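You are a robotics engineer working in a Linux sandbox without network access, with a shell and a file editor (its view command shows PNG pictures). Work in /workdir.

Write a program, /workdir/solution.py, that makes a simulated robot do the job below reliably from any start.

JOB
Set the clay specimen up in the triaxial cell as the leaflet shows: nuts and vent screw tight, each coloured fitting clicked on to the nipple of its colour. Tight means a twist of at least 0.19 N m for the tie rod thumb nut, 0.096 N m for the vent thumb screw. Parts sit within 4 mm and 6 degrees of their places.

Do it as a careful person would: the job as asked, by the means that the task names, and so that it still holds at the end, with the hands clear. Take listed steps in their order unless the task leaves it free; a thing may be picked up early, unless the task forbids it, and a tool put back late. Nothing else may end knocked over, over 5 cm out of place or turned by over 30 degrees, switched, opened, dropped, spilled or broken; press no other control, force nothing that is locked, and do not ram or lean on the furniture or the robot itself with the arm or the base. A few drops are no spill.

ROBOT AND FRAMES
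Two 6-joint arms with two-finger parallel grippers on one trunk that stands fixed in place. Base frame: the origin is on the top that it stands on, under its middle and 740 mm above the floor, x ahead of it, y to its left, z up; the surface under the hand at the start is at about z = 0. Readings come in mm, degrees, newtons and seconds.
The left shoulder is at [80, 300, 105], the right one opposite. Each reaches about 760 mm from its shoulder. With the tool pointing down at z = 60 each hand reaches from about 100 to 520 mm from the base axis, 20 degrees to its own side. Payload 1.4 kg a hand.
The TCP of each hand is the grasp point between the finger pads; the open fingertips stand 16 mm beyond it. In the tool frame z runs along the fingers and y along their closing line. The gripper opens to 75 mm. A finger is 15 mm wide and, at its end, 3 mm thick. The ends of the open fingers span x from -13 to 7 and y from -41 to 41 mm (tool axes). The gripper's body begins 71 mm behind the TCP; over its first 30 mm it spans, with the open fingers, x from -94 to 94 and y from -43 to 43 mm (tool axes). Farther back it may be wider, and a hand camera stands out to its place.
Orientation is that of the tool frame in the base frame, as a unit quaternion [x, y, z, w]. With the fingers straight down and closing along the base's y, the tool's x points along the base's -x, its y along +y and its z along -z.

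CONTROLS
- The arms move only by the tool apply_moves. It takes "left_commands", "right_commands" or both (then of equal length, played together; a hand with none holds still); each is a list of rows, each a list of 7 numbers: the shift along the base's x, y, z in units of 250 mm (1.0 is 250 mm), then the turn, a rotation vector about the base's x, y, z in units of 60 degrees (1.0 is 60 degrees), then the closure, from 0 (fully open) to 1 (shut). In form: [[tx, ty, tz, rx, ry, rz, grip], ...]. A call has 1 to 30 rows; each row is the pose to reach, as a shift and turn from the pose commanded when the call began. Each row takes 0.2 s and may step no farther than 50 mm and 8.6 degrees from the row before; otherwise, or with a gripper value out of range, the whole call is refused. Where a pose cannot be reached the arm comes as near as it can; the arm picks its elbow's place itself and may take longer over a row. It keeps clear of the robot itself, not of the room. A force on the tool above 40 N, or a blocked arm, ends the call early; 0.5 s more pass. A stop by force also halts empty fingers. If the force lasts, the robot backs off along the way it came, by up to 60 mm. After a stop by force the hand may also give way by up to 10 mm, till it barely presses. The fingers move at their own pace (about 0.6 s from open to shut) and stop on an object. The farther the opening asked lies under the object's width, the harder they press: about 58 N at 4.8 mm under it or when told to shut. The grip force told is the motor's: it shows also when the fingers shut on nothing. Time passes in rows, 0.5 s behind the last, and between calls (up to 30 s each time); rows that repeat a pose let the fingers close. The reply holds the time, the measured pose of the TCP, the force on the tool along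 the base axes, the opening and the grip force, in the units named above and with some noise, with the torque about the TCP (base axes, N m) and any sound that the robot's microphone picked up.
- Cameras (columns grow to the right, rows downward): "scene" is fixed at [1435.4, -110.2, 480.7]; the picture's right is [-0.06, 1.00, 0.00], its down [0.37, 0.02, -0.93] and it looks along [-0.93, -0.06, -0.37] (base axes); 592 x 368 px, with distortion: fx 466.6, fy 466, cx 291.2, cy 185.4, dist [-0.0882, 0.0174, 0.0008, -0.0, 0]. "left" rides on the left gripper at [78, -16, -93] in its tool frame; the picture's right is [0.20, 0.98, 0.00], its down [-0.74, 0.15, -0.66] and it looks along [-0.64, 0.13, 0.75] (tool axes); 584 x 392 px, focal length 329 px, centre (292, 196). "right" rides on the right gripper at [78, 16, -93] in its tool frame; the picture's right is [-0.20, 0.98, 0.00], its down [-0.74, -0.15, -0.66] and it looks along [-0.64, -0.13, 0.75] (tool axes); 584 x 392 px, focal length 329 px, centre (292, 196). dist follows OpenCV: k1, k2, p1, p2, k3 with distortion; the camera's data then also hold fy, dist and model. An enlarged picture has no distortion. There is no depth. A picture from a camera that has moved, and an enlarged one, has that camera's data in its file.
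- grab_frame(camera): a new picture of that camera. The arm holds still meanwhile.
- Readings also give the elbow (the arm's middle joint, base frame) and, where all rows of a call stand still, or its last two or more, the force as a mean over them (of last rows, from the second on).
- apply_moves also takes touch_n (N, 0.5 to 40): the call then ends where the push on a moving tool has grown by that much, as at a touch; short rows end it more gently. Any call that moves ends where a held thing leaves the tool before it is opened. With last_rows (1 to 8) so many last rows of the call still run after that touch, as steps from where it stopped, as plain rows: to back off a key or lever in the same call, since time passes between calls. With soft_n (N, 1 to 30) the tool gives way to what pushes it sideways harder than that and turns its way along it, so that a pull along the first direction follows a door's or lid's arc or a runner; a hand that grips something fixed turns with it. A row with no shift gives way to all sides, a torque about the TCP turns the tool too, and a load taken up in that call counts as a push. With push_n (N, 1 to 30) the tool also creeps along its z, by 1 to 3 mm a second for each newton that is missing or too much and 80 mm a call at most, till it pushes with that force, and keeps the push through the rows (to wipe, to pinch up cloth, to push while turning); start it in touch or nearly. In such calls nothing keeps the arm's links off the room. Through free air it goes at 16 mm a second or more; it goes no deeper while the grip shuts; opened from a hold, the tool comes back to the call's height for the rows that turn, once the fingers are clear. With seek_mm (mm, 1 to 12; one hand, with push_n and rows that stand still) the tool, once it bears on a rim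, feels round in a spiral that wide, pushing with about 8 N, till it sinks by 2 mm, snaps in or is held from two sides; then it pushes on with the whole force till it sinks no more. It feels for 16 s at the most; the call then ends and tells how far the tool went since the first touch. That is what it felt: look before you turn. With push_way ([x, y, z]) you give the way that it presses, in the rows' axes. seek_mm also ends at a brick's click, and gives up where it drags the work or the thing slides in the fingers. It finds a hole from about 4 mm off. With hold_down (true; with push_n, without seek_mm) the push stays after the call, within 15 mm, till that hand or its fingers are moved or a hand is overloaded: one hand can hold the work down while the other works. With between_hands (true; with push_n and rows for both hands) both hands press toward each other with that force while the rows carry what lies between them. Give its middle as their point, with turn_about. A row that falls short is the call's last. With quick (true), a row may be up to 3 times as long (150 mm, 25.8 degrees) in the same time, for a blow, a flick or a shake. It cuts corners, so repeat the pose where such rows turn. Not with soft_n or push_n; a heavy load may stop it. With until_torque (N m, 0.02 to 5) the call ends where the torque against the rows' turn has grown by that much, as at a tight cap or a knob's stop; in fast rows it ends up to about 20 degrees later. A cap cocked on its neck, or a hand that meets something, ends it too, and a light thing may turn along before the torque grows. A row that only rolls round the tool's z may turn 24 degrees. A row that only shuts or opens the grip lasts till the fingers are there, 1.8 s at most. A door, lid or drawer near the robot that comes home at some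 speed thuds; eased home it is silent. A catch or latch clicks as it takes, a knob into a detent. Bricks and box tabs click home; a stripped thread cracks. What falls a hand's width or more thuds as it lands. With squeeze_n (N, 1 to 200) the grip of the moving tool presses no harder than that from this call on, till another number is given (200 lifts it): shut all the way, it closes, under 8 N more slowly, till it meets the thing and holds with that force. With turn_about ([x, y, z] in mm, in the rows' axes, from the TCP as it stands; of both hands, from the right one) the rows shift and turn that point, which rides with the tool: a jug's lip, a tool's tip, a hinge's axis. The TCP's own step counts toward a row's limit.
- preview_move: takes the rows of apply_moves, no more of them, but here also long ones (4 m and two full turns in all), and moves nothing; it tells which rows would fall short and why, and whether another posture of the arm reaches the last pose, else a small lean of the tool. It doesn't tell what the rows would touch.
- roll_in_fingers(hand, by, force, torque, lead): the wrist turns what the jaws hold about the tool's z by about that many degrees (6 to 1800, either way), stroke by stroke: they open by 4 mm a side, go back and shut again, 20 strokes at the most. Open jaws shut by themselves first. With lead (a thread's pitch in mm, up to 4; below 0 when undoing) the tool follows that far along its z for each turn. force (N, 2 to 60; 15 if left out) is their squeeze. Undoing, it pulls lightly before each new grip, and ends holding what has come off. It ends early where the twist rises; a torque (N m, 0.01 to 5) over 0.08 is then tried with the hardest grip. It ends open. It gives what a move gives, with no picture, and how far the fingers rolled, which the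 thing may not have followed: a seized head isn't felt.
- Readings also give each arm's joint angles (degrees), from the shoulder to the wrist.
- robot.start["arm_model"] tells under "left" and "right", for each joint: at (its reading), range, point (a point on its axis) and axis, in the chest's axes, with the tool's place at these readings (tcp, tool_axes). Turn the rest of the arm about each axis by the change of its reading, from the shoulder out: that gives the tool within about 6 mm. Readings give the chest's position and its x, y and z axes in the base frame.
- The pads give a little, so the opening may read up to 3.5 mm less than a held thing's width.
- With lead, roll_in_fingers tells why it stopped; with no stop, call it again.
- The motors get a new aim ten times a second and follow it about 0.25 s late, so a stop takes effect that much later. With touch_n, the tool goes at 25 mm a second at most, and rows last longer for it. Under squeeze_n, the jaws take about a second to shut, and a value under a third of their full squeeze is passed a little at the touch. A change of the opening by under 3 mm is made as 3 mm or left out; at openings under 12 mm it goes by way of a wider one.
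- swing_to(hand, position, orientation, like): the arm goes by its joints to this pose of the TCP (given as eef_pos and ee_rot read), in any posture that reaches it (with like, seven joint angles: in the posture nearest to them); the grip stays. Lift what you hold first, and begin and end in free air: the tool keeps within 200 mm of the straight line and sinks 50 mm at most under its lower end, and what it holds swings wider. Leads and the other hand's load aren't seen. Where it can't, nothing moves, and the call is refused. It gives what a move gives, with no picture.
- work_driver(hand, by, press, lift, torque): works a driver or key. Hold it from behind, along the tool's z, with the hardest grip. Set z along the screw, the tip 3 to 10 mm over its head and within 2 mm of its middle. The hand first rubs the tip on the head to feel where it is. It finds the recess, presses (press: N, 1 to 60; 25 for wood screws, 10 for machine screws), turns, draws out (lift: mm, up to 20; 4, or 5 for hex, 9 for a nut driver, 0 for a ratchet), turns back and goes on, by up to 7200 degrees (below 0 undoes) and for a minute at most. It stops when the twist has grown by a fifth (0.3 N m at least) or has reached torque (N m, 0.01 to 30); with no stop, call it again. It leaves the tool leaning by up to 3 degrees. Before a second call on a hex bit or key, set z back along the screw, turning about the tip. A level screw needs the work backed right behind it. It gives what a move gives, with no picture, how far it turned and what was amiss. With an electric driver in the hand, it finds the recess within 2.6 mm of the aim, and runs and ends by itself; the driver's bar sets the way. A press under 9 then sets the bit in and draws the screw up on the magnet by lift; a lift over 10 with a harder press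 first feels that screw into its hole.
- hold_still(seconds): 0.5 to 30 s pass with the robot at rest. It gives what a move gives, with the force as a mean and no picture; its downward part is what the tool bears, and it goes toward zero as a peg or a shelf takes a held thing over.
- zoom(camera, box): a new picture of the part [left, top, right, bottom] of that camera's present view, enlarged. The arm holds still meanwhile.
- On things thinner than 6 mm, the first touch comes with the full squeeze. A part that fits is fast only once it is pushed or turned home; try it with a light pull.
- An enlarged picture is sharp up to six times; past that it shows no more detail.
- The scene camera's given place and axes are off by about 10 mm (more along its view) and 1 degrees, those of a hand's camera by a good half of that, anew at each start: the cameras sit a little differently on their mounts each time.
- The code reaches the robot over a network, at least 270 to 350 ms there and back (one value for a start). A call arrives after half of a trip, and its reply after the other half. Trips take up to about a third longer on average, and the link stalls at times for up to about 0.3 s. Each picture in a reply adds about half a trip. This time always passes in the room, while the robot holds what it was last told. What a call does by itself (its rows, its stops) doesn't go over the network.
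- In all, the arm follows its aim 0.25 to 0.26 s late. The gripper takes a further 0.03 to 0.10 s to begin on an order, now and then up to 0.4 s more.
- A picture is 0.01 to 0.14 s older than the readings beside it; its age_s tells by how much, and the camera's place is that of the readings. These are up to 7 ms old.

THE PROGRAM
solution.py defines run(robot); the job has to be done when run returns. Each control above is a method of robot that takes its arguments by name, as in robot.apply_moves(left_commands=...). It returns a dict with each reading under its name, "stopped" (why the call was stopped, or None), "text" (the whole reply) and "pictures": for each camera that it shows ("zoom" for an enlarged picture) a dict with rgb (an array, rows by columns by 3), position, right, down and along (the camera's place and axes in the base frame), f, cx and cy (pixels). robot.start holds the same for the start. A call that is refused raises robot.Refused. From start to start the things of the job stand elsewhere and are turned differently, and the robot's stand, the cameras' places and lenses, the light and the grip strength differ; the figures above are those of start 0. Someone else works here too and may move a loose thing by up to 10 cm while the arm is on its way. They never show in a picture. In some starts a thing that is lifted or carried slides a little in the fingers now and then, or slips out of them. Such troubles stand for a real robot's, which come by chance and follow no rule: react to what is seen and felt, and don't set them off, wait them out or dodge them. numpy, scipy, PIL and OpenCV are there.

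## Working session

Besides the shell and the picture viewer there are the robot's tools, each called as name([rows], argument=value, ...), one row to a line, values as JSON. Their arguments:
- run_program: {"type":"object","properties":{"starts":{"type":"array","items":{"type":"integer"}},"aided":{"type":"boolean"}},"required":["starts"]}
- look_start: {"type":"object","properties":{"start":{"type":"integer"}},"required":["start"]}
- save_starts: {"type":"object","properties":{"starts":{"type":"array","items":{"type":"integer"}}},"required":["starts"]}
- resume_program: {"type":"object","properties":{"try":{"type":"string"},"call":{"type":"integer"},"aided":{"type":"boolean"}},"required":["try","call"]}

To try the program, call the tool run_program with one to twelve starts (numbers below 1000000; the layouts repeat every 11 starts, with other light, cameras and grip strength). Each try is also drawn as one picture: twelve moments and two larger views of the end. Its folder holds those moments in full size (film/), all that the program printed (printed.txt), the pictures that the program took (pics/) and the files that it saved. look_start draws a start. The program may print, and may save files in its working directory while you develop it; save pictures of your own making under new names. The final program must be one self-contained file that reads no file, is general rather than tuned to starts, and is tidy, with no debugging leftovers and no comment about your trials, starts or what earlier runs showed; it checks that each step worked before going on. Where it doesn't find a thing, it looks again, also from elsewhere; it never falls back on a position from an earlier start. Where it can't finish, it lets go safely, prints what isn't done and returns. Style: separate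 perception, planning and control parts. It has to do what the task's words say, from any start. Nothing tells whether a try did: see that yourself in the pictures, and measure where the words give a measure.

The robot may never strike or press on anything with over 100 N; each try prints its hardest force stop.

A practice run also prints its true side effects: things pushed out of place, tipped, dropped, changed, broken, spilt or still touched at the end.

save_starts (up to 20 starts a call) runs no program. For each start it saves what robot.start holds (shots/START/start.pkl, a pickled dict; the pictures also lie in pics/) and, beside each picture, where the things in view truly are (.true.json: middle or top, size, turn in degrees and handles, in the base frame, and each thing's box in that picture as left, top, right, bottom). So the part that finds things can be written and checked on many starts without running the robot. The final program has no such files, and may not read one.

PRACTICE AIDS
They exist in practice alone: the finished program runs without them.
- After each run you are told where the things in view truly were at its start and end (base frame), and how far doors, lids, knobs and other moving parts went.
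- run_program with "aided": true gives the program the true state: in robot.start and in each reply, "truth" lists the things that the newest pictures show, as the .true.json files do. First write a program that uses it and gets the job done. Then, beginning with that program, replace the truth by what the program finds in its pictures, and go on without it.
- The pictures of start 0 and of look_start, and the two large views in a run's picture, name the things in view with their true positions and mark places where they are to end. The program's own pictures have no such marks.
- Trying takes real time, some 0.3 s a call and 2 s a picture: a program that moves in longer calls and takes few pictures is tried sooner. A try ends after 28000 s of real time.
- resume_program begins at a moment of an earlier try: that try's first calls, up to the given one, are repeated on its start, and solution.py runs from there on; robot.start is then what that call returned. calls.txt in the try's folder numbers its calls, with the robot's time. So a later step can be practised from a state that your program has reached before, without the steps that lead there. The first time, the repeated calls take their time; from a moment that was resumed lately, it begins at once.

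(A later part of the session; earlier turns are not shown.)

```bash
cd /workdir; ls; ls dev src; wc -l src/*.py
```

```text
dev
logs
pics
runs
shots
solution.py
src
start0
v
dev:
__pycache__
blk.py
build.py
cal1.py
cal10.pkl
cal2.py
cal21.pkl
cal3.py
cal4.py
cal5.py
ch1.py
d1.py
d2.py
d3.py
dims.pkl
dims.py
dims2.py
dry.py
dry2.py
ed.py
exp.py
f1.py
far22.pkl
feas.py
fing0.py
fing1.py
fing2.py
frozen
gen_poses.py
gripviews.pkl
gv.py
kin0.py
known10.pkl
known21.pkl
lag2.py
lag3.py
lag4.py
lagplot.py
launch.py
lg.sh
lib.py
m1.py
models.pkl
mont.py
old
p1.py
p2.py
poses.pkl
q1.py
q2.py
q3.py
q4.py
q5.py
q6.py
q7.py
q8.py
q9.py
reach.py
rp.py
s1.py
s2.py
s3.py
s4.py
s5.py
s6.py
s7.py
show.py
slides.py
sol.py
sv.py
sw11.pkl
sw12.pkl
sw13.pkl
sw14.pkl
sw15.pkl
sw16.pkl
sw17.pkl
sw18.pkl
sw19.pkl
sw20.pkl
sw21.pkl
t_model.py
t_model2.py
tools.py
top.py
topv.py
tr.pkl
tracer.py
world10.py

src:
a_geometry.py
b_parts.py
d_fit.py
d_sight.py
e_kin.py
f_hand.py
g_plan.py
g_tasks.py
h_arm.py
i_skills.py
j_job.py
   319 src/a_geometry.py
   164 src/b_parts.py
   424 src/d_fit.py
   222 src/d_sight.py
    89 src/e_kin.py
   134 src/f_hand.py
   128 src/g_plan.py
   333 src/g_tasks.py
   233 src/h_arm.py
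   333 src/i_skills.py
   359 src/j_job.py
  2738 total
```

```bash
cd /workdir; cat src/j_job.py
```

```text
# =====================================================================================
# The job, in the leaflet's order
# =====================================================================================
TRIES = 6


class Job(Skills):
    """The steps. Each can be begun again after a trouble."""

    def __init__(self, robot):
        super().__init__(robot)
        self.seated, self.unseen, self.rest_home, self.failures = {}, [], None, 0

    def steps(self):
        rods = range(len(RODS))
        return [
            ('finding the parts', self.find_parts),
            *((f'the {colour} fitting', self.connect, colour) for colour in ('red', 'blue', 'yellow')),
            ('setting the chamber aside', self.park, 'chamber'),
            ('setting the specimen aside', self.park, 'specimen'),
            ('setting the loading pad aside', self.park_pad),
            ('the lower disc', self.pile_disc, PEDESTAL_TOP),
            ('the specimen', self.pile, 'specimen', PEDESTAL_TOP + 8),
            ('the upper disc', self.pile_disc, PEDESTAL_TOP + 84),
            ('the loading pad', self.pile, 'pad', PEDESTAL_TOP + 92),
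            ('putting the disc rest back', self.return_rest),
            ('the chamber', self.set_chamber),
            ('the head', self.set_head),
            *((f'washer {rod + 1}', self.set_washer, rod) for rod in rods),
            *(step for rod in rods for step in ((f'starting nut {rod + 1}', self.start_nut, rod),
                                                (f'running nut {rod + 1} down', self.run_nut, rod))),
            ('tightening the nuts', self.tighten_nuts),
            ('starting the vent screw', self.start_vent),
            ('running the vent screw down', self.run_vent),
            ('tightening the vent screw', self.tighten_vent),
            ('the ram', self.set_ram),
        ]

    def carry_out(self, step, *arguments):
        """Tries a step till it works; after every second trouble with a new grip."""
        for self.failures in range(TRIES):
            try:
                return step(*arguments)
            except Trouble as trouble:
                if self.failures == TRIES - 1:
                    raise
                with suppress(Trouble):
                    self.stop_watching()
                    for arm in (self.right, self.left):
                        if arm.load and (self.failures % 2 or isinstance(trouble, BadHold)):
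                            self.put_back(arm)

    def seat(self, at, **how):
        return Seat(Pose(None, at), self.plan.named('base'), **how)

    def top(self):
        return self.plan.named('base').pose((0, 0, ROD_TOP - 8))

    def watch_top(self):
        """After repeated troubles the left arm stays away, as it may be what hinders the right one."""
        if self.failures % 3 < 2:
            self.watch(self.top())

    def bring(self, arm, name, seat):
        """Has the arm hold a loose part of this name, gripped so that it can go to the seat."""
        if arm.load is None:
            loose = [body for body in self.sight.bodies if body.name == name and body not in self.seated.values()]
            body = loose[0] if len(loose) == 1 else max(loose, key=lambda body: self.plan.grip(arm, body, [seat])[0])
            self.fetch(arm, body, lambda: self.plan.grip(arm, body, [seat]))
        return arm.load

    def install(self, name, seat, put, height=3.0):
        """Has `put` take a part to its seat, unless one has got there before, and looks whether it is there."""
        def on_seat(part):
            off = part.pose.pos - seat.pose.pos
            return part.name == name and part is not arm.load and norm(off[:2]) < 3.3 and abs(off[2]) < height

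        arm = self.right
        body = next(filter(on_seat, self.sight.bodies), None) or put(name, seat)
        doubt = spread(1.5, (1, 1, 0.5 * body.shape.turns))
        for _ in range(2):
            if self.look(arm, body.middle, np.clip(body.shape.extent + 25, 50, 95), body, doubt):
                break
            arm.line(raised(arm.pose, 15, 10))
        else:
            try:
                self.find_again(arm, body)
            except Trouble:
                self.unseen.append(name)
        if not on_seat(body):
            raise Trouble(f'the {name} is not on its seat')
        self.seated[name, tuple(seat.local.pos)] = body

    def occupant(self, name, seat):
        return self.seated[name, tuple(seat.local.pos)]

    def find_parts(self):
        self.sight.bodies.clear()
        doubtful = self.sight.survey()
        self.plan.mark_table()
        self.insist(self.plan.named('base') not in doubtful, 'the cell base')
        for arm in (self.right, self.left):
            self.calibrate(arm)
        for body in doubtful:
            if body.name != 'leaflet':
                self.find_again(self.left if body.name in NIPPLES else self.right, body)
        self.plan.mark_table()
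        self.rest_home = self.plan.named('rest').pose

    def calibrate(self, arm):
        """Learns an arm's errors from pictures of the base out of different postures."""
        arm.model = ArmModel(arm.side)
        arm.locate()
        arm.model.learn(arm.joints, arm.factors, arm.read, np.linalg.inv(spread((4, 4, 2), 100)))
        shots = []
        for posture in self.plan.calibration(arm):
            self.travel(arm, posture, 35, 42)
            arm.pause(0.5)
            shots.append((self.sight.hand_view(arm), arm.joints, arm.slack))
        self.insist(self.sight.learn_mount(arm, [view for view, _, _ in shots]), 'a finger')
        self.insist(self.sight.learn_arm(arm, shots) >= 4, 'the cell base')
        if arm is self.right:
            self.stand_aside(arm)

    def connect(self, colour):
        arm, seat = self.left, self.seat((*NIPPLES[colour], NIPPLE_FOOT), way=((0, -2), (0, 35)))
        if colour not in self.seated:
            body, mouth = self.bring(arm, colour, seat), NIPPLE_TOP - NIPPLE_FOOT
            tool = self.way_to(arm, seat)
            self.go(arm, tool(mouth + 20))
            self.check_hold(arm)
            self.insert(arm, seat, tool, mouth, 55)
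            self.descend(arm, tool, 2)
            self.click(arm, tool)
            self.seated[colour] = body
        if arm.load:
            self.leave(arm, seat)
        if len(self.seated) == len(NIPPLES):
            self.stand_aside(arm)

    def park(self, name, spots=None):
        """Stands a part where it is not in the way, or on the best of the spots that a function gives."""
        arm, body = self.right, self.plan.named(name)
        spots = spots or (lambda: self.plan.parking(arm, body))
        if arm.load is None:
            seat = self.fetch(arm, body, lambda: self.plan.grip(arm, body, spots()))
        else:
            seats = self.plan.parking(arm, body)
            seat = seats[self.failures % len(seats)]
        self.stand(arm, seat)
        self.plan.parked.append(body)

    def park_pad(self):
        """Frees the post by which the rest is slid."""
        arm, pad = self.right, self.plan.named('pad')
        if arm.load is not pad:
            if pad.parent is self.plan.named('rest') and self.plan.reach(arm, pad) < 0.15 + 0.1 * self.failures:
                self.swing_rest()
            if arm.load:
                self.put_back(arm)
        self.park('pad')

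    def swing_rest(self):
        """Hooks the ram behind the rest, where the fingers do not reach, and swings its near end in."""
        arm, rest = self.right, self.plan.named('rest')
        self.bring(arm, 'ram', Seat(self.plan.named('ram').pose))
        self.go(arm, raised(self.plan.hook(arm, rest)[0][0], 25, 40))
        self.check_hold(arm)
        self.insist(self.look(arm, rest.pose((70, -10, 15)), 70, rest, spread((1, 1, 0), (0, 0, 1))), 'the disc rest')
        path, goal = self.plan.hook(arm, rest)
        arm.line(raised(path[0], 0, 16), 6)
        for up in (16, 16, 14, 12, 10, 8, 6, 4, 2, 0):
            arm.steer(raised(path[0], 0, up))
        arm.follow(arm.postures(path), 4)
        arm.line(raised(arm.pose, -8, 40), 10)
        rest.place(goal)
        self.relocate(rest)

    def relocate(self, rest):
        if not self.look(self.right, rest.pose((35, 0, 15)), 90, rest, spread((4, 4, 0), (0, 0, 4))):
            self.find_again(self.right, rest)

    def slide_rest(self, choose):
        arm, rest, post = self.right, self.plan.named('rest'), Pose(None, HOLDS['rest'].at)
        goal = self.fetch(arm, rest, choose)
        path = [between(rest.pose @ post, goal @ post, share) @ (arm.held @ post).inverse()
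                for share in np.linspace(0, 1, 16)[1:]]
        try:
            arm.follow(arm.postures(path), 6, hold=1)
            arm.settle(path[-1], 2.0, 3)
        finally:
            if arm.load:
                self.release(arm, Seat(goal), 18)
        arm.line(raised(arm.pose, 12, 36), 10)
        self.relocate(rest)

    def return_rest(self):
        rest = self.plan.named('rest')
        if np.any(np.greater(apart(rest.pose, self.rest_home), (25, 14))):
            self.slide_rest(lambda: self.plan.slide_back(self.right, rest, self.rest_home))
        if np.any(np.greater(apart(rest.pose, self.rest_home), (43, 24))):
            raise Trouble('the disc rest is not back in its place')

    def pile_disc(self, height):
        arm, rest = self.right, self.plan.named('rest')
        hardest = min((self.plan.reach(arm, disc) for disc in rest.family(self.sight.bodies)[1:]), default=1)
        if arm.load is None and hardest < 0.3 + 0.2 * self.failures:
            self.slide_rest(lambda: self.plan.slide_in(arm, rest))
        self.pile('disc', height)

    def pile(self, name, height):
        seat = self.seat((0, 0, height), way=((0, -2), (0, 12), (50, 20), (105, 22)), gate=210)
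        self.install(name, seat, self.put_on_pile)

    def put_on_pile(self, name, seat):
        self.bring(self.right, name, seat)
        return self.stack(self.right, seat)

    def set_chamber(self):
        seat = self.seat((0, 0, PLATE_TOP), way=((0, 0), (0, 40), (0, ROD_TOP - PLATE_TOP + 21)))
        self.install('chamber', seat, self.put_chamber)

    def put_chamber(self, name, seat):
        arm, clear, mouth = self.right, ROD_TOP - PLATE_TOP + 16, SPIGOT_TOP - PLATE_TOP
        self.bring(arm, name, seat)
        tool = self.way_to(arm, seat)
        self.go(arm, tool(clear))
        self.watch_top()
        arm.settle(tool(clear), 1.5)
        if self.eye:
            self.insist(self.look(arm, self.top() + 25 * UP, 110), 'the cell')
        arm.settle(tool(clear - 3), 1.5)
        for up in np.arange(clear - 10, mouth + 12, -8):
            arm.steer(tool(up), 0.3)
            self.check_free(arm, tool(up))
        self.insert(arm, seat, tool, mouth, 90)
        self.bear_down(arm, tool, 6, 5.5)
        return self.leave(arm, seat)

    def set_head(self):
        height = PLATE_TOP + CHAMBER_HEIGHT
        self.install('head', self.seat((0, 0, height), way=((0, 0), (0, ROD_TOP - height + 18)), keyed=True), self.put_head)

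    def put_head(self, name, seat):
        arm, head, lever = self.right, self.plan.named(name), (25, 25, 58)
        if arm.load is None and self.plan.grip(arm, head, [seat])[0] < 0.2:
            self.park(name, lambda: self.plan.stopovers(arm, head, seat))
        tool = self.start_on(name, seat, ROD_TOP - seat.local.pos[2], 90, lever)
        self.descend(arm, tool, 0, lever=lever)
        self.bear_down(arm, tool, 2)
        return self.leave(arm, seat)

    def start_on(self, name, seat, mouth, half=45, lever=(8, 8, 3)):
        """Fetches a part and starts it on the rods or in its hole; gives its way."""
        arm = self.right
        self.bring(arm, name, seat)
        tool = self.way_to(arm, seat)
        self.go(arm, tool(mouth + 17))
        self.watch_top()
        self.check_hold(arm)
        self.insert(arm, seat, tool, mouth, half, lever)
        return tool

    def rod_seat(self, rod, height):
        return self.seat((*RODS[rod], height), way=((0, 18), (0, ROD_TOP - height + 18)))

    def set_washer(self, rod):
        self.install('washer', self.rod_seat(rod, HEAD_TOP), self.put_washer)

    def put_washer(self, name, seat):
        arm = self.right
        self.descend(arm, self.start_on(name, seat, ROD_TOP - HEAD_TOP), 5)
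        body = self.release(arm, seat)
        body.place(seat.pose)
        arm.line(raised(arm.pose, 0, 36), 10)
        return body

    def put_screw(self, name, seat):
        """Starts a nut or the vent screw and turns it a little under a light push, so that its thread takes."""
        arm, (mouth, height) = self.right, THREADS[name][:2]
        tool, foot = self.start_on(name, seat, mouth), seat.pose.pos
        self.descend(arm, tool, height)
        with suppress(Stopped):
            arm.press(tool(height), 2.5)
            poses = [tool(height).turned(turn * DEG * UP, foot) for turn in self.plan.free_turn(arm, tool(height), foot)]
            arm.play([arm.pressing(pose, 2.5) for pose in poses])
            arm.press(poses[-1], 0)
        return self.leave(arm, seat, height)

    def start_nut(self, rod):
        self.install('nut', self.rod_seat(rod, NUT_SEAT), self.put_screw, 11)

    def run_nut(self, rod):
        """A nut that bears on the head before the others are near it would tip the head."""
        seat = self.rod_seat(rod, NUT_SEAT)
        self.run_down(self.right, self.occupant('nut', seat), seat, 0.5)

    def tighten_all(self, screws):
        """Goes round the screws until each is found tight at the first turn."""
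        for _ in range(4):
            tight = []
            for body in screws:
                tight.append(self.tighten(self.right, body))
                self.rise_from(self.right, body)
            if all(tight):
                return
        raise Trouble(f'the {screws[0].name} does not stay tight')

    def tighten_nuts(self):
        self.tighten_all([self.occupant('nut', self.rod_seat(rod, NUT_SEAT)) for rod in (2, 1, 0)])

    def vent_seat(self):
        return self.seat((*VENT_HOLE, HEAD_TOP - 8), way=((0, 3), (0, 28)))

    def start_vent(self):
        self.install('vent screw', self.vent_seat(), self.put_screw, 7.5)

    def run_vent(self):
        self.run_down(self.right, self.plan.named('vent screw'), self.vent_seat(), 0.1)

    def tighten_vent(self):
        self.tighten_all([self.plan.named('vent screw')])

    def set_ram(self):
        self.install('ram', self.seat((0, 0, RAM_FOOT), way=((0, 0), (0, BOSS_MOUTH - RAM_FOOT + 18))), self.put_ram)

    def put_ram(self, name, seat):
        arm, tool = self.right, self.start_on(name, seat, BOSS_MOUTH - RAM_FOOT)
        self.descend(arm, tool, 0)
        self.bear_down(arm, tool, 1.5)
        return self.leave(arm, seat)

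    def withdraw(self):
        """Puts down whatever is still in a hand, and takes both arms out of the way."""
        for arm in (self.right, self.left):
            with suppress(Trouble):
                if arm.load:
                    self.put_back(arm)
            with suppress(Trouble):
                if arm.load:
                    self.stand(arm, self.plan.parking(arm, arm.load)[0], np.inf)
            with suppress(Trouble):
                self.stand_aside(arm)


def run(robot):
    job = Job(robot)
    steps = job.steps()
    for done, (_, *step) in enumerate(steps):
        try:
            job.carry_out(*step)
        except Trouble as trouble:
            print(f'Stopped: {trouble}. Not done:', ', '.join(name for name, *_ in steps[done:]))
            break
    job.withdraw()
    if job.unseen:
        print('Put in place, but not seen there afterwards:', ', '.join(job.unseen))
```

```bash
cd /workdir; cat src/i_skills.py src/h_arm.py
```

```text
# =====================================================================================
# Control: picking, placing, fitting and screwing
# =====================================================================================
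class Skills:
    """What the two arms can do, by the planner's choices and checked by sight and touch."""

    def __init__(self, robot):
        self.left, self.right = Arm(robot, 'left'), Arm(robot, 'right')
        self.sight = Sight(robot)
        self.plan = Planner(self.sight.bodies, (self.left, self.right))
        self.eye = None  # the left arm, while its camera watches the cell from the side

    def travel(self, arm, goal, margin=16, pace=36):
        """Takes an arm to a posture, round the things and the other arm."""
        for _ in range(3):
            if self.plan.surroundings(arm).gap(arm.posture, 10) < (4 if arm.load else 9):
                arm.line(raised(arm.pose, 5, 14))
        arm.forget()
        route, other = self.plan.route(arm, goal, margin), self.left if arm is self.right else self.right
        if route is None and np.abs(other.posture - self.plan.aside(other)).max() > 5:
            self.stand_aside(other)
            route = self.plan.route(arm, goal, margin)
        if route is None:
            raise Trouble(f'there is no free way for the {arm.side} arm')
        self.eye = None if arm is self.eye else self.eye
        arm.resync()
        arm.follow(route, pace - 20 * arm.weight, hold=1)

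    def go(self, arm, pose):
        arm.forget()
        self.travel(arm, arm.posture_for(pose))

    def stand_aside(self, arm):
        self.travel(arm, self.plan.aside(arm), 30, 42)

    def watch(self, point):
        """Has the left hand's camera watch a point from the side, where it can."""
        posture = None if self.eye else self.plan.side_view(self.left, point)
        if posture is not None:
            try:
                self.left.grip(FULL_OPENING, hold=1)
                self.travel(self.left, posture, 25)
            except Trouble:
                return self.stand_aside(self.left)
            self.left.pause(1.5)
            self.sight.place_hand(self.left)
            self.eye = self.left

    def stop_watching(self):
        if self.eye:
            self.stand_aside(self.eye)

    def look(self, arm, point, half, target=None, doubt=STANDING):
        arm.pause(0.7)
        watched = self.eye and self.eye is not arm and point[2] > 150
        return self.sight.look(arm, point, half, target, doubt, self.eye if watched else None)

    def find_again(self, arm, body):
        """Looks for a body from one viewpoint after another, first nearby and then all over the table."""
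        last, base = body.pose.pos * (1, 1, 0), self.plan.named('base').pose.pos
        self.stop_watching()
        if arm.load is None:
            arm.grip(FULL_OPENING, hold=1)
        for point, turn, reach in ((last, 0, 130), (last, 50, 170), (last, -50, 170), (base, 0, None), (base, 50, None)):
            for posture in self.plan.viewpoints(arm, point, (turn, turn / 2), (0,))[:1]:
                self.travel(arm, posture, 25)
            arm.pause(0.7)
            if self.sight.search(arm, body, reach):
                return
        raise Trouble(f'the {body.name} is not to be seen standing anywhere')

    def fetch(self, arm, body, choose):
        """Picks a body up by the grip that `choose` plans, and gives the goal that was planned with it."""
        self.stop_watching()
        for attempt in range(4):
            if attempt:
                self.find_again(arm, body)
            _, grip, goal = choose()
            if grip and self.close_on(arm, grip):
                if HOLDS[body.name].lift:
                    arm.line(raised(arm.pose, 0, HOLDS[body.name].lift), 10, hold=1)
                    self.check_hold(arm)
                return goal
        raise Trouble(f'the {body.name} could not be gripped')

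    def close_on(self, arm, grip):
        body, hold = grip.body, HOLDS[grip.body.name]
        arm.grip(hold.opening, hold=2)
        self.go(arm, grip.tool(1))
        doubt = STANDING + spread(0, (0, 0, 1.5 * body.shape.turns))
        point = grip.point if body.shape.extent > 75 else body.middle
        if not self.look(arm, point, np.clip(body.shape.extent + 25, 45, 90), body, doubt):
            return False
        arm.follow(arm.postures([grip.tool(share) for share in (0.9, 0.7, 0.5, 0.3, 0.1)]), 8)
        if arm.settle(grip.tool()) < 4:
            arm.grip(0, hold.squeeze, hold=6)
            if max(hold.width - 4.5, 1.2) < arm.opening < hold.width + 2:
                arm.take(body, grip.point)
                return True
            arm.grip(hold.opening)
        arm.line(grip.tool(1))
        return False

    def check_hold(self, arm):
        """Looks how the load lies in the fingers."""
        self.sight.in_hand(arm)
        shift, turn = apart(arm.grasp.local, arm.first_grasp)
        if shift > 10 or turn > 20:
            raise BadHold(f'the {arm.load.name} has slid far in the fingers')

    def way_to(self, arm, seat):
        """A function that gives the tool's pose with the load a given way above and before its seat."""
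        azimuth = self.plan.azimuth(arm, seat)
        return lambda up, back=0.0: seat.tool(arm.held, azimuth, back, up)

    def lower(self, arm, tool, within=4.0):
        """Sets the load down from a few millimetres up, and takes its weight off the arm."""
        arm.line(tool(7), 6)
        arm.settle(tool(6))
        for up in np.arange(4.5, -3, -1.5):
            arm.steer(tool(up), 0.4 * (up > 2))
            if up < 2 and arm.miss(tool(up))[2] < -2.5:
                break
        self.bear_down(arm, tool, 1.5, within)

    @staticmethod
    def bear_down(arm, tool, force, within=4.0):
        """Presses the load on to its seat. Fingertips that reach below it may land there first."""
        arm.press(tool(max(-arm.miss(tool(0))[2] - 1.5, 0)), force)
        proud = -arm.miss(tool(0))[2]
        if proud > within + max(arm.load.pose.pos[2] - arm.pose(CORNER)[2], 0):
            raise Trouble(f'the {arm.load.name} does not go down on its seat')
        arm.weight = 0.0
        arm.press(tool(proud - 1), 0)

    @staticmethod
    def release(arm, seat, spread_by=12.0):
        """Opens the fingers from a load that is on its seat."""
        body = arm.part_with(seat.parent)
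        body.place(upright((*body.pose.pos[:2], seat.pose.pos[2]), body.pose.yaw))
        arm.grip(arm.width + spread_by)
        return body

    @staticmethod
    def rise_from(arm, body):
        arm.line(raised(arm.pose, 0, body.shape.bounds[1][2] - HOLDS[body.name].low + 20), 10)

    def leave(self, arm, seat, height=0.0):
        """Lets go of a load that its guide holds this high over its seat, and lifts the hand clear."""
        body = self.release(arm, seat, 14)
        body.place(upright(seat.pose.pos + height * UP, body.pose.yaw))
        self.rise_from(arm, body)
        return body

    def stand(self, arm, seat, within=14.0):
        """Stands the load on the table, whose height is less sure far from the cell."""
        tool = self.way_to(arm, seat)
        self.go(arm, tool(24))
        self.sight.in_hand(arm)
        self.lower(arm, tool, within)
        self.rise_from(arm, self.release(arm, seat, 18))

    def put_back(self, arm):
        """Takes the load back to where it came from. One that needs no holder may go to a free place instead."""
        depth = HOLDS[arm.load.name].depth
        if depth:
            tool = self.way_to(arm, arm.origin)
            self.go(arm, tool(depth + 17))
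            self.sight.in_hand(arm)
            self.insert(arm, arm.origin, tool, depth)
            self.descend(arm, tool, 0)
            self.bear_down(arm, tool, 1.5)
            self.leave(arm, arm.origin)
        else:
            for seat in (arm.origin, *self.plan.parking(arm, arm.load, 2)):
                if arm.load:
                    with suppress(Trouble):
                        self.stand(arm, seat)

    def stack(self, arm, seat):
        """Takes the load in between two rods, sets it down and draws the hand out again."""
        tool, rails = self.way_to(arm, seat), np.array([-60.0, 0, -60])
        self.go(arm, tool(11, 85))
        self.check_hold(arm)
        arm.settle(tool(10, 85), 1.5)
        self.insist(self.look(arm, seat.pose.pos - 45 * ahead(arm.pose), 95), 'the cell')
        for back in (85, 85, *range(80, -1, -8)):
            arm.steer(tool(10, back), point=rails)
        self.insist(self.look(arm, seat.pose.pos + 10 * UP, 60), 'the cell')
        self.lower(arm, tool)
        start = arm.pose
        body = self.release(arm, seat, HOLDS[arm.load.name].width + 2.5 - arm.width)
        for back, up in ((2, 3), (5, 6), (9, 9), (15, 12), (22, 15), (30, 18), (40, 18), (50, 18)):
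            arm.steer(raised(start, back, up))
        arm.line(raised(start, 105, 22))
        return body

    def insert(self, arm, seat, tool, mouth, half=45, lever=(8, 8, 3)):
        """Starts the load on to or into its counterpart, which it meets `mouth` over the seat."""
        def sunk():
            return arm.miss(tool(mouth))[2] > 2.2

        for _ in range(4):
            for up in (10, 8, 8):
                arm.steer(tool(mouth + up), lever=lever)
            self.insist(self.look(arm, seat.pose.pos + (mouth + 5) * UP, half), 'the cell')
            for up in (7, 6, 5, 4, 3, 2, 1, 0, -1, -2, -3, -4.5, -6):
                arm.steer(tool(mouth + up), 0.4 * (up > 1), lever)
                self.check_free(arm, tool(mouth + up))
                if up < -2 and sunk():
                    return
            if self.feel_for_hole(arm, tool(mouth), sunk, 0.8 if seat.keyed else 6):
                return
            arm.line(tool(mouth + 12), 6, hold=2)
            if arm.load.name in THREADS and arm.miss(tool(mouth + 12))[2] > 8:
                return  # its thread holds it
        raise Trouble(f'the {arm.load.name} does not go on')

    @staticmethod
    def check_free(arm, pose):
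        if norm(arm.miss(pose)) > 15:
            raise Trouble(f'the {arm.load.name} is caught on its way down')

    @staticmethod
    def feel_for_hole(arm, pose, sunk, twist):
        """Rubs the load round in widening circles, turning it to and fro, till it sinks."""
        for radius in (0, 1.5, 2.5, 3.5, 4.5):
            arm.play([arm.pressing(pose.turned(twist * DEG * np.sin(3 * angle) * UP, pose(arm.point))
                                   .shifted(radius * heading(angle)), 2.0) for angle in np.linspace(0, 2 * np.pi, 19)])
            if sunk():
                return True
        return False

    @staticmethod
    def descend(arm, tool, to, step=6.0, lever=(8, 8, 3)):
        """Slides the load down along what guides it."""
        arm.push, start = np.zeros(6), -arm.miss(tool(0))[2]
        for up in np.linspace(start, to, 2 + int(abs(start - to) / step))[1:]:
            arm.steer(tool(up), 0, lever)

    @staticmethod
    def click(arm, tool):
        """Presses the load home with harder and harder pushes, and tries it with a light pull."""
        arm.heard = ''
        for force in (16, 21, 26, 31, 37, 44):
            with suppress(Stopped):
                arm.press(tool(2), 10)
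                light, rows = (arm.aim, arm.push), arm.paced([arm.pressing(tool(2), force)], 25)
                arm.push = light[1]
                arm.play(rows + rows[-1:] * 2 + rows[-2::-1] + [light[0]])
            heard = 'snap' in arm.heard or 'click' in arm.heard
            if heard:
                break
        risen = 0.0 if heard else np.inf
        with suppress(Stopped):
            arm.press(tool(0), 0)
            arm.press(tool(0), -3, hold=2)
            risen = -arm.miss(tool(0))[2]
            arm.press(tool(0), 0)
        if risen > (6 if heard else 1.5):
            raise Trouble(f'the {arm.load.name} fitting does not click on')

    @staticmethod
    def swing(arm, body, tilt, start, end, step, force=0.0):
        """Aims that turn the hand about a screw's axis from one azimuth to another."""
        corner = body.pose.pos + HOLDS[body.name].low * UP
        azimuths = np.linspace(start, end, 1 + int(np.ceil(abs(end - start) / step)))[1:]
        arm.bias = np.zeros(6)
        return [arm.pressing(tool_at(corner, azimuth, tilt), force) for azimuth in azimuths]

    def straddle(self, arm, body):
        """Brings the open fingers round a screw, at the start of its widest stroke, which it gives."""
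        arc = self.plan.arc(arm, body)
        if arc is None:
            raise Trouble(f'there is no room to turn the {body.name}')
        grip = Grip(body, arc[2], arc[0])
        arm.grip(HOLDS[body.name].width + 13, hold=2)
        self.go(arm, grip.tool(0.8))
        self.gauge(arm, body)
        arm.follow(arm.postures([grip.tool(share) for share in (0.7, 0.5, 0.3, 0.1)]), 8)
        arm.settle(grip.tool(), 1.2)
        return arc

    def gauge(self, arm, body):
        self.insist(self.look(arm, body.middle, 45, body, spread((0.3, 0.3, 1.5), 0)), f'the {body.name}')

    def run_down(self, arm, body, seat, leave):
        """Turns a screw down, stroke by stroke, till it is `leave` millimetres from its seat."""
        tilt, low, high = self.straddle(arm, body)
        width, drop = HOLDS[body.name].width, THREADS[body.name].pitch * (high - low) / 360
        pinch, stalls = 2.8, 0
        while stalls < 4:
            height = body.pose.pos[2] - seat.pose.pos[2]
            strokes = min(4, int((height - leave) / drop + 0.5))
            if strokes < 1:
                return self.rise_from(arm, body)
            for done in range(0, strokes, 2):
                count = min(strokes - done, 2)
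                turn, back = (self.swing(arm, body, tilt, *ends, 22) for ends in ((high, low), (low, high)))
                rows = back[-1:] + turn + turn[-1:] * 2 + back + back[-1:]
                closures = [closure_for(width - pinch)] * (len(turn) + 2) + [closure_for(width + 13)] * (len(back) + 2)
                arm.play(rows * count, closures * count, quick=True)
                body.local = body.local.shifted(-count * drop * UP)
            self.gauge(arm, body)
            if height - (body.pose.pos[2] - seat.pose.pos[2]) < 0.3 * strokes * drop:
                if height < 1.2:
                    return self.rise_from(arm, body)
                pinch, stalls = pinch + 0.6, stalls + 1
        raise Trouble(f'the {body.name} does not run down its thread')

    def tighten(self, arm, body):
        """Turns a screw till the robot stops for the twist that it takes; tells whether it was tight from the first."""
        (tilt, low, high), thread = self.straddle(arm, body), THREADS[body.name]
        for stroke in range(12):
            arm.grip(0, thread.squeeze, hold=5)
            try:
                rows = self.swing(arm, body, tilt, high, low, 6)
                arm.play(rows + rows[-1:], until_torque=thread.tight + TWIST_TO_SPARE)
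            except Stopped as stop:
                if 'torque' in str(stop):
                    return stroke == 0 and abs(wrap(bearing(ahead(arm.pose)) - high * DEG)) < 20 * DEG
                raise
            finally:
                arm.grip(HOLDS[body.name].width + 13, hold=2)
            arm.play(self.swing(arm, body, tilt, low, high, 7.5))
        raise Trouble(f'the {body.name} does not get tight')

    @staticmethod
    def insist(seen, what):
        if not seen:
            raise Trouble(f'{what} is not seen where it should be')


# =====================================================================================
# Control: one arm
# =====================================================================================
class Stopped(Trouble):
    """The robot ended a move early."""


class Arm:
    """Moves one arm to true poses and keeps the frames of its links and hand up to date.

    The joints are springs, so a force is made by aiming past the wanted posture.
    """
    PLAY = np.array([0.13, 0.05, 0.05, 0.05, 0.05, 0.05])
    STIFFNESS = np.array([80.0, 80, 80, 10, 10, 10]) * DEG
    FRICTION = np.array([0.15, 0.4, 0.15, 0.25, 0.25, 0.15])
    RELUCTANCE = np.array([1.0, 2.0, 1.3, 0.35, 0.35, 0.2])

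    def __init__(self, robot, side):
        self.robot, self.side = robot, side
        self.model = ArmModel(side)
        self.hand = Frame(Pose())
        self.camera, self.grasp = Frame(camera_mount(side), self.hand), Frame(Pose(), self.hand)
        self.fingers = [Body('finger', FINGERS[sign], Pose(), self.hand) for sign in FINGERS]
        self.palm = Body('palm', PALMS[side], Pose(), self.hand)
        self.links = [Body('link', shape, Pose()) for shape in LINKS]
        self.load, self.width, self.weight = None, 0.0, 0.0
        self.origin, self.first_grasp = None, None
        self.push, self.bias, self.slack = np.zeros(6), np.zeros(6), np.zeros(6)
        self.closure, self.joints, self.heard = 0.0, None, ''
        self.note(robot.start)
        self.aim, self.wanted, self.in_step = self.joints, self.posture, False

    def note(self, reply):
        """Takes in the readings of a reply."""
        def value(name):
            return np.array(reply[f'{self.side}_{name}'], float)

        self.read = Pose(Rotation.from_quat(value('ee_rot')).as_matrix(), value('eef_pos'))
        joints = np.delete(value('joint angles'), 2)
        rough = tool_pose(self.side, joints)
        slopes = tool_slopes(self.side, joints) / ArmModel.UNITS[:, None]
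        miss = np.r_[self.read.pos - rough.pos, turn_of(self.read.rot @ rough.rot.T) / DEG]
        joints += np.linalg.solve(slopes.T @ slopes + np.eye(6), slopes.T @ miss)
        if self.joints is not None:
            self.slack = np.clip(self.slack + (joints - self.joints) / self.PLAY, -1, 1)
        self.joints, self.text = joints, reply.get('text', '')
        self.heard += ''.join(line for line in self.text.splitlines() if line.startswith('heard'))
        self.torque, self.opening = value('ft_torque'), float(value('gripper_width'))
        for finger, sign in zip(self.fingers, FINGERS):
            finger.local = Pose(None, (0, sign * self.opening / 2, 0))
        self.locate()

    def locate(self):
        self.factors = self.model.factors(self.joints, self.slack, self.weight, self.push)
        self.posture = self.model.true_joints(self.joints, self.factors)
        self.hand.local, points, _ = self.model.chain(self.posture)
        for link, start, end in zip(self.links, points[1:], points[2:]):
            link.local = Pose(rot_of(turn_between(UP, end - start)), start)

    def forget(self):
        """Drops the last picture's correction of the hand's frame."""
        self.model.trim = Pose()
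        self.locate()

    def believe(self):
        """Keeps the correction that a fit made to the hand's frame, for the moves nearby."""
        self.model.trim = Pose()
        self.model.trim = self.model.chain(self.posture)[0].inverse() @ self.pose

    @property
    def pose(self):
        return self.hand.local

    @property
    def held(self):
        """The load's pose in the tool's frame."""
        return self.grasp.local @ self.load.local

    @property
    def point(self):
        """The load's foot, or else the pads' lower corner, in the tool's frame."""
        return self.held(HOLDS[self.load.name].at) if self.load else CORNER

    def call(self, control, **arguments):
        try:
            reply = control(**arguments)
        except self.robot.Refused as refusal:
            raise Trouble(f'the robot refused a move ({refusal})') from refusal
        self.note(reply)
        return reply

    def play(self, aims, closures=None, **options):
        """Plays joint aims as rows."""
        closures = [self.closure] * len(aims) if closures is None else closures
        for first in range(0, len(aims), 30):
            start, rows = tool_pose(self.side, self.aim), []
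            for joints, self.closure in zip(aims[first:first + 30], closures[first:]):
                pose = tool_pose(self.side, joints)
                rows.append([*((pose.pos - start.pos) / 250), *(turn_of(pose.rot @ start.rot.T) / (60 * DEG)),
                             self.closure])
            reply = self.call(self.robot.apply_moves, **{self.side + '_commands': rows}, **options)
            self.aim = joints
            stopped = reply.get('stopped') or 'out of reach' in self.text and 'a pose was out of reach'
            if stopped:
                self.aim, self.wanted, self.in_step = self.joints, self.posture, False
                self.push, self.bias = np.zeros(6), np.zeros(6)
                self.pause(1.0)
                raise Stopped(stopped)
            self.feel_load()

    def pause(self, seconds):
        self.call(self.robot.hold_still, seconds=seconds)
        self.feel_load()

    def feel_load(self):
        """A load that has slipped out is expected where it was taken from, or else on the table under the hand."""
        if self.load and self.opening < self.width - min(3, self.width / 2):
            below = upright(self.load.pose.pos * (1, 1, 0), self.load.pose.yaw)
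            fallen = self.origin if norm((below.pos - self.origin.pose.pos)[:2]) < 30 else Frame(below)
            body = self.part_with(fallen.parent)
            body.place(fallen.pose)
            raise Trouble(f'the {body.name} slipped out of the fingers')

    def paced(self, aims, pace):
        """Rows about `pace` millimetres apart that lead from the present aim through the given ones."""
        way = [self.aim]
        for joints in aims:
            way += list(np.linspace(way[-1], joints, 2 + int(np.abs(joints - way[-1]).max() / 1.5))[1:])
        poses = [tool_pose(self.side, joints) for joints in way]
        marks = np.cumsum([0] + [max(distance, 5.5 * angle) + 1e-9 for distance, angle in map(apart, poses, poses[1:])])
        places = np.linspace(0, marks[-1], 2 + int(marks[-1] / pace))[1:]
        return list(np.transpose([np.interp(places, marks, column) for column in np.transpose(way)]))

    def resync(self):
        """After a stop the robot's aim is unknown; a swing in free air sets it anew."""
        if not self.in_step:
            pose = tool_pose(self.side, self.joints)
            self.aim, self.in_step = self.joints, True
            self.call(self.robot.swing_to, hand=self.side, position=pose.pos.tolist(),
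                      orientation=Rotation.from_matrix(pose.rot).as_quat().tolist(),
                      like=np.insert(self.joints, 2, 0).tolist())

    def aim_for(self, posture):
        """The aim at which the arm stands in a true posture, bearing its load and its push."""
        middle = self.held(self.load.shape.middle) if self.load else CORNER
        burden = levers(self.side, posture, middle)[:, 2] * 9.81 * self.weight
        return self.model.reading(posture, self.weight, self.push) + (burden + self.push) / self.STIFFNESS + self.bias

    def posture_for(self, pose):
        """The true posture for a pose. Where that is too far off, the tool leans outward a little."""
        crosswise = unit(np.cross(pose.pos - arm_root(self.side), UP))
        for lean in range(13):
            posture = self.model.solve(pose.turned(lean * DEG * crosswise, pose(self.point)))
            if self.model.room(posture) > -4:
                return posture
        raise Trouble(f'the {self.side} arm does not reach that far')

    def postures(self, poses):
        return [self.posture_for(pose) for pose in poses]

    def follow(self, postures, pace, hold=0):
        """Goes through true postures, ending a little past the last to make up for friction."""
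        self.bias, self.push, self.wanted = np.zeros(6), np.zeros(6), postures[-1]
        aims = [self.aim_for(posture) for posture in postures]
        self.bias = self.FRICTION * np.clip(aims[-1] - (aims[-2] if len(aims) > 1 else self.aim), -1, 1)
        rows = self.paced(aims[:-1] + [aims[-1] + self.bias], pace)
        self.play(rows + rows[-1:] * hold)

    def line(self, pose, pace=12.0, hold=0):
        """Moves the tool in a straight line."""
        distance, angle = apart(self.pose, pose)
        shares = np.linspace(0, 1, 2 + int(max(distance, 5 * angle) / 10))[1:]
        self.follow(self.postures([between(self.pose, pose, share) for share in shares]), pace, hold)

    def steer(self, pose, height=0.4, lever=(8, 8, 3), point=None):
        """One step to a pose, leaning against the error that friction left in the last step.

        An error in height counts `height` times, and a turn by its `lever` in millimetres.
        """
        point = self.point if point is None else point
        wanted, weights = self.model.chain(self.wanted)[0], np.r_[1, 1, height, lever]
        miss = weights * np.r_[wanted(point) - self.pose(point), turn_of(wanted.rot @ self.pose.rot.T)]
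        slopes = weights[:, None] * tool_slopes(self.side, self.posture, point)
        step = np.linalg.solve(slopes.T @ slopes + np.diag(self.RELUCTANCE ** 2), slopes.T @ miss)
        self.bias, self.wanted = np.clip(self.bias + 0.6 * step, -2, 2), self.posture_for(pose)
        self.play(self.paced([self.aim_for(self.wanted)], 10))

    def miss(self, pose):
        return pose(self.point) - self.pose(self.point)

    def settle(self, pose, within=0.8, tries=5, **weights):
        """Steers to a pose a few millimetres off and tells how far from it the arm stays."""
        for _ in range(tries):
            if norm(self.miss(pose) * (1, 1, 0.6)) < within:
                break
            self.steer(pose, **weights)
        return norm(self.miss(pose))

    def pressing(self, pose, force):
        """The aim at which the tool, if it is held up in this pose, presses down with this force."""
        self.wanted = self.posture_for(pose)
        self.push = -force * levers(self.side, self.wanted, self.point)[:, 2]
        return self.aim_for(self.wanted)

    def press(self, pose, force, hold=1):
        self.bias = np.zeros(6)
        rows = self.paced([self.pressing(pose, force)], 12)
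        self.play(rows + rows[-1:] * hold)

    def grip(self, opening, squeeze=FULL_SQUEEZE, hold=3):
        self.closure = closure_for(opening)
        self.play([self.aim] * hold, squeeze_n=squeeze)

    def take(self, body, point):
        """Notes that the fingers have shut on a body at this point."""
        self.origin = Seat(body.local, body.parent, way=((0, 0), (0, HOLDS[body.name].depth + 24)))
        self.grasp.place(upright(point, bearing(ahead(self.pose))))
        body.attach(self.grasp)
        self.grasp.local.pos[1] = 0
        self.first_grasp = self.grasp.local
        self.load, self.width, self.weight = body, self.opening, HOLDS[body.name].weight

    def part_with(self, parent):
        """Notes that the load now rests on a body, or on the table."""
        body, self.load, self.weight = self.load, None, 0.0
        body.attach(parent)
        return body


def closure_for(opening):
    return float(np.clip(1 - opening / FULL_OPENING, 0, 1))
```

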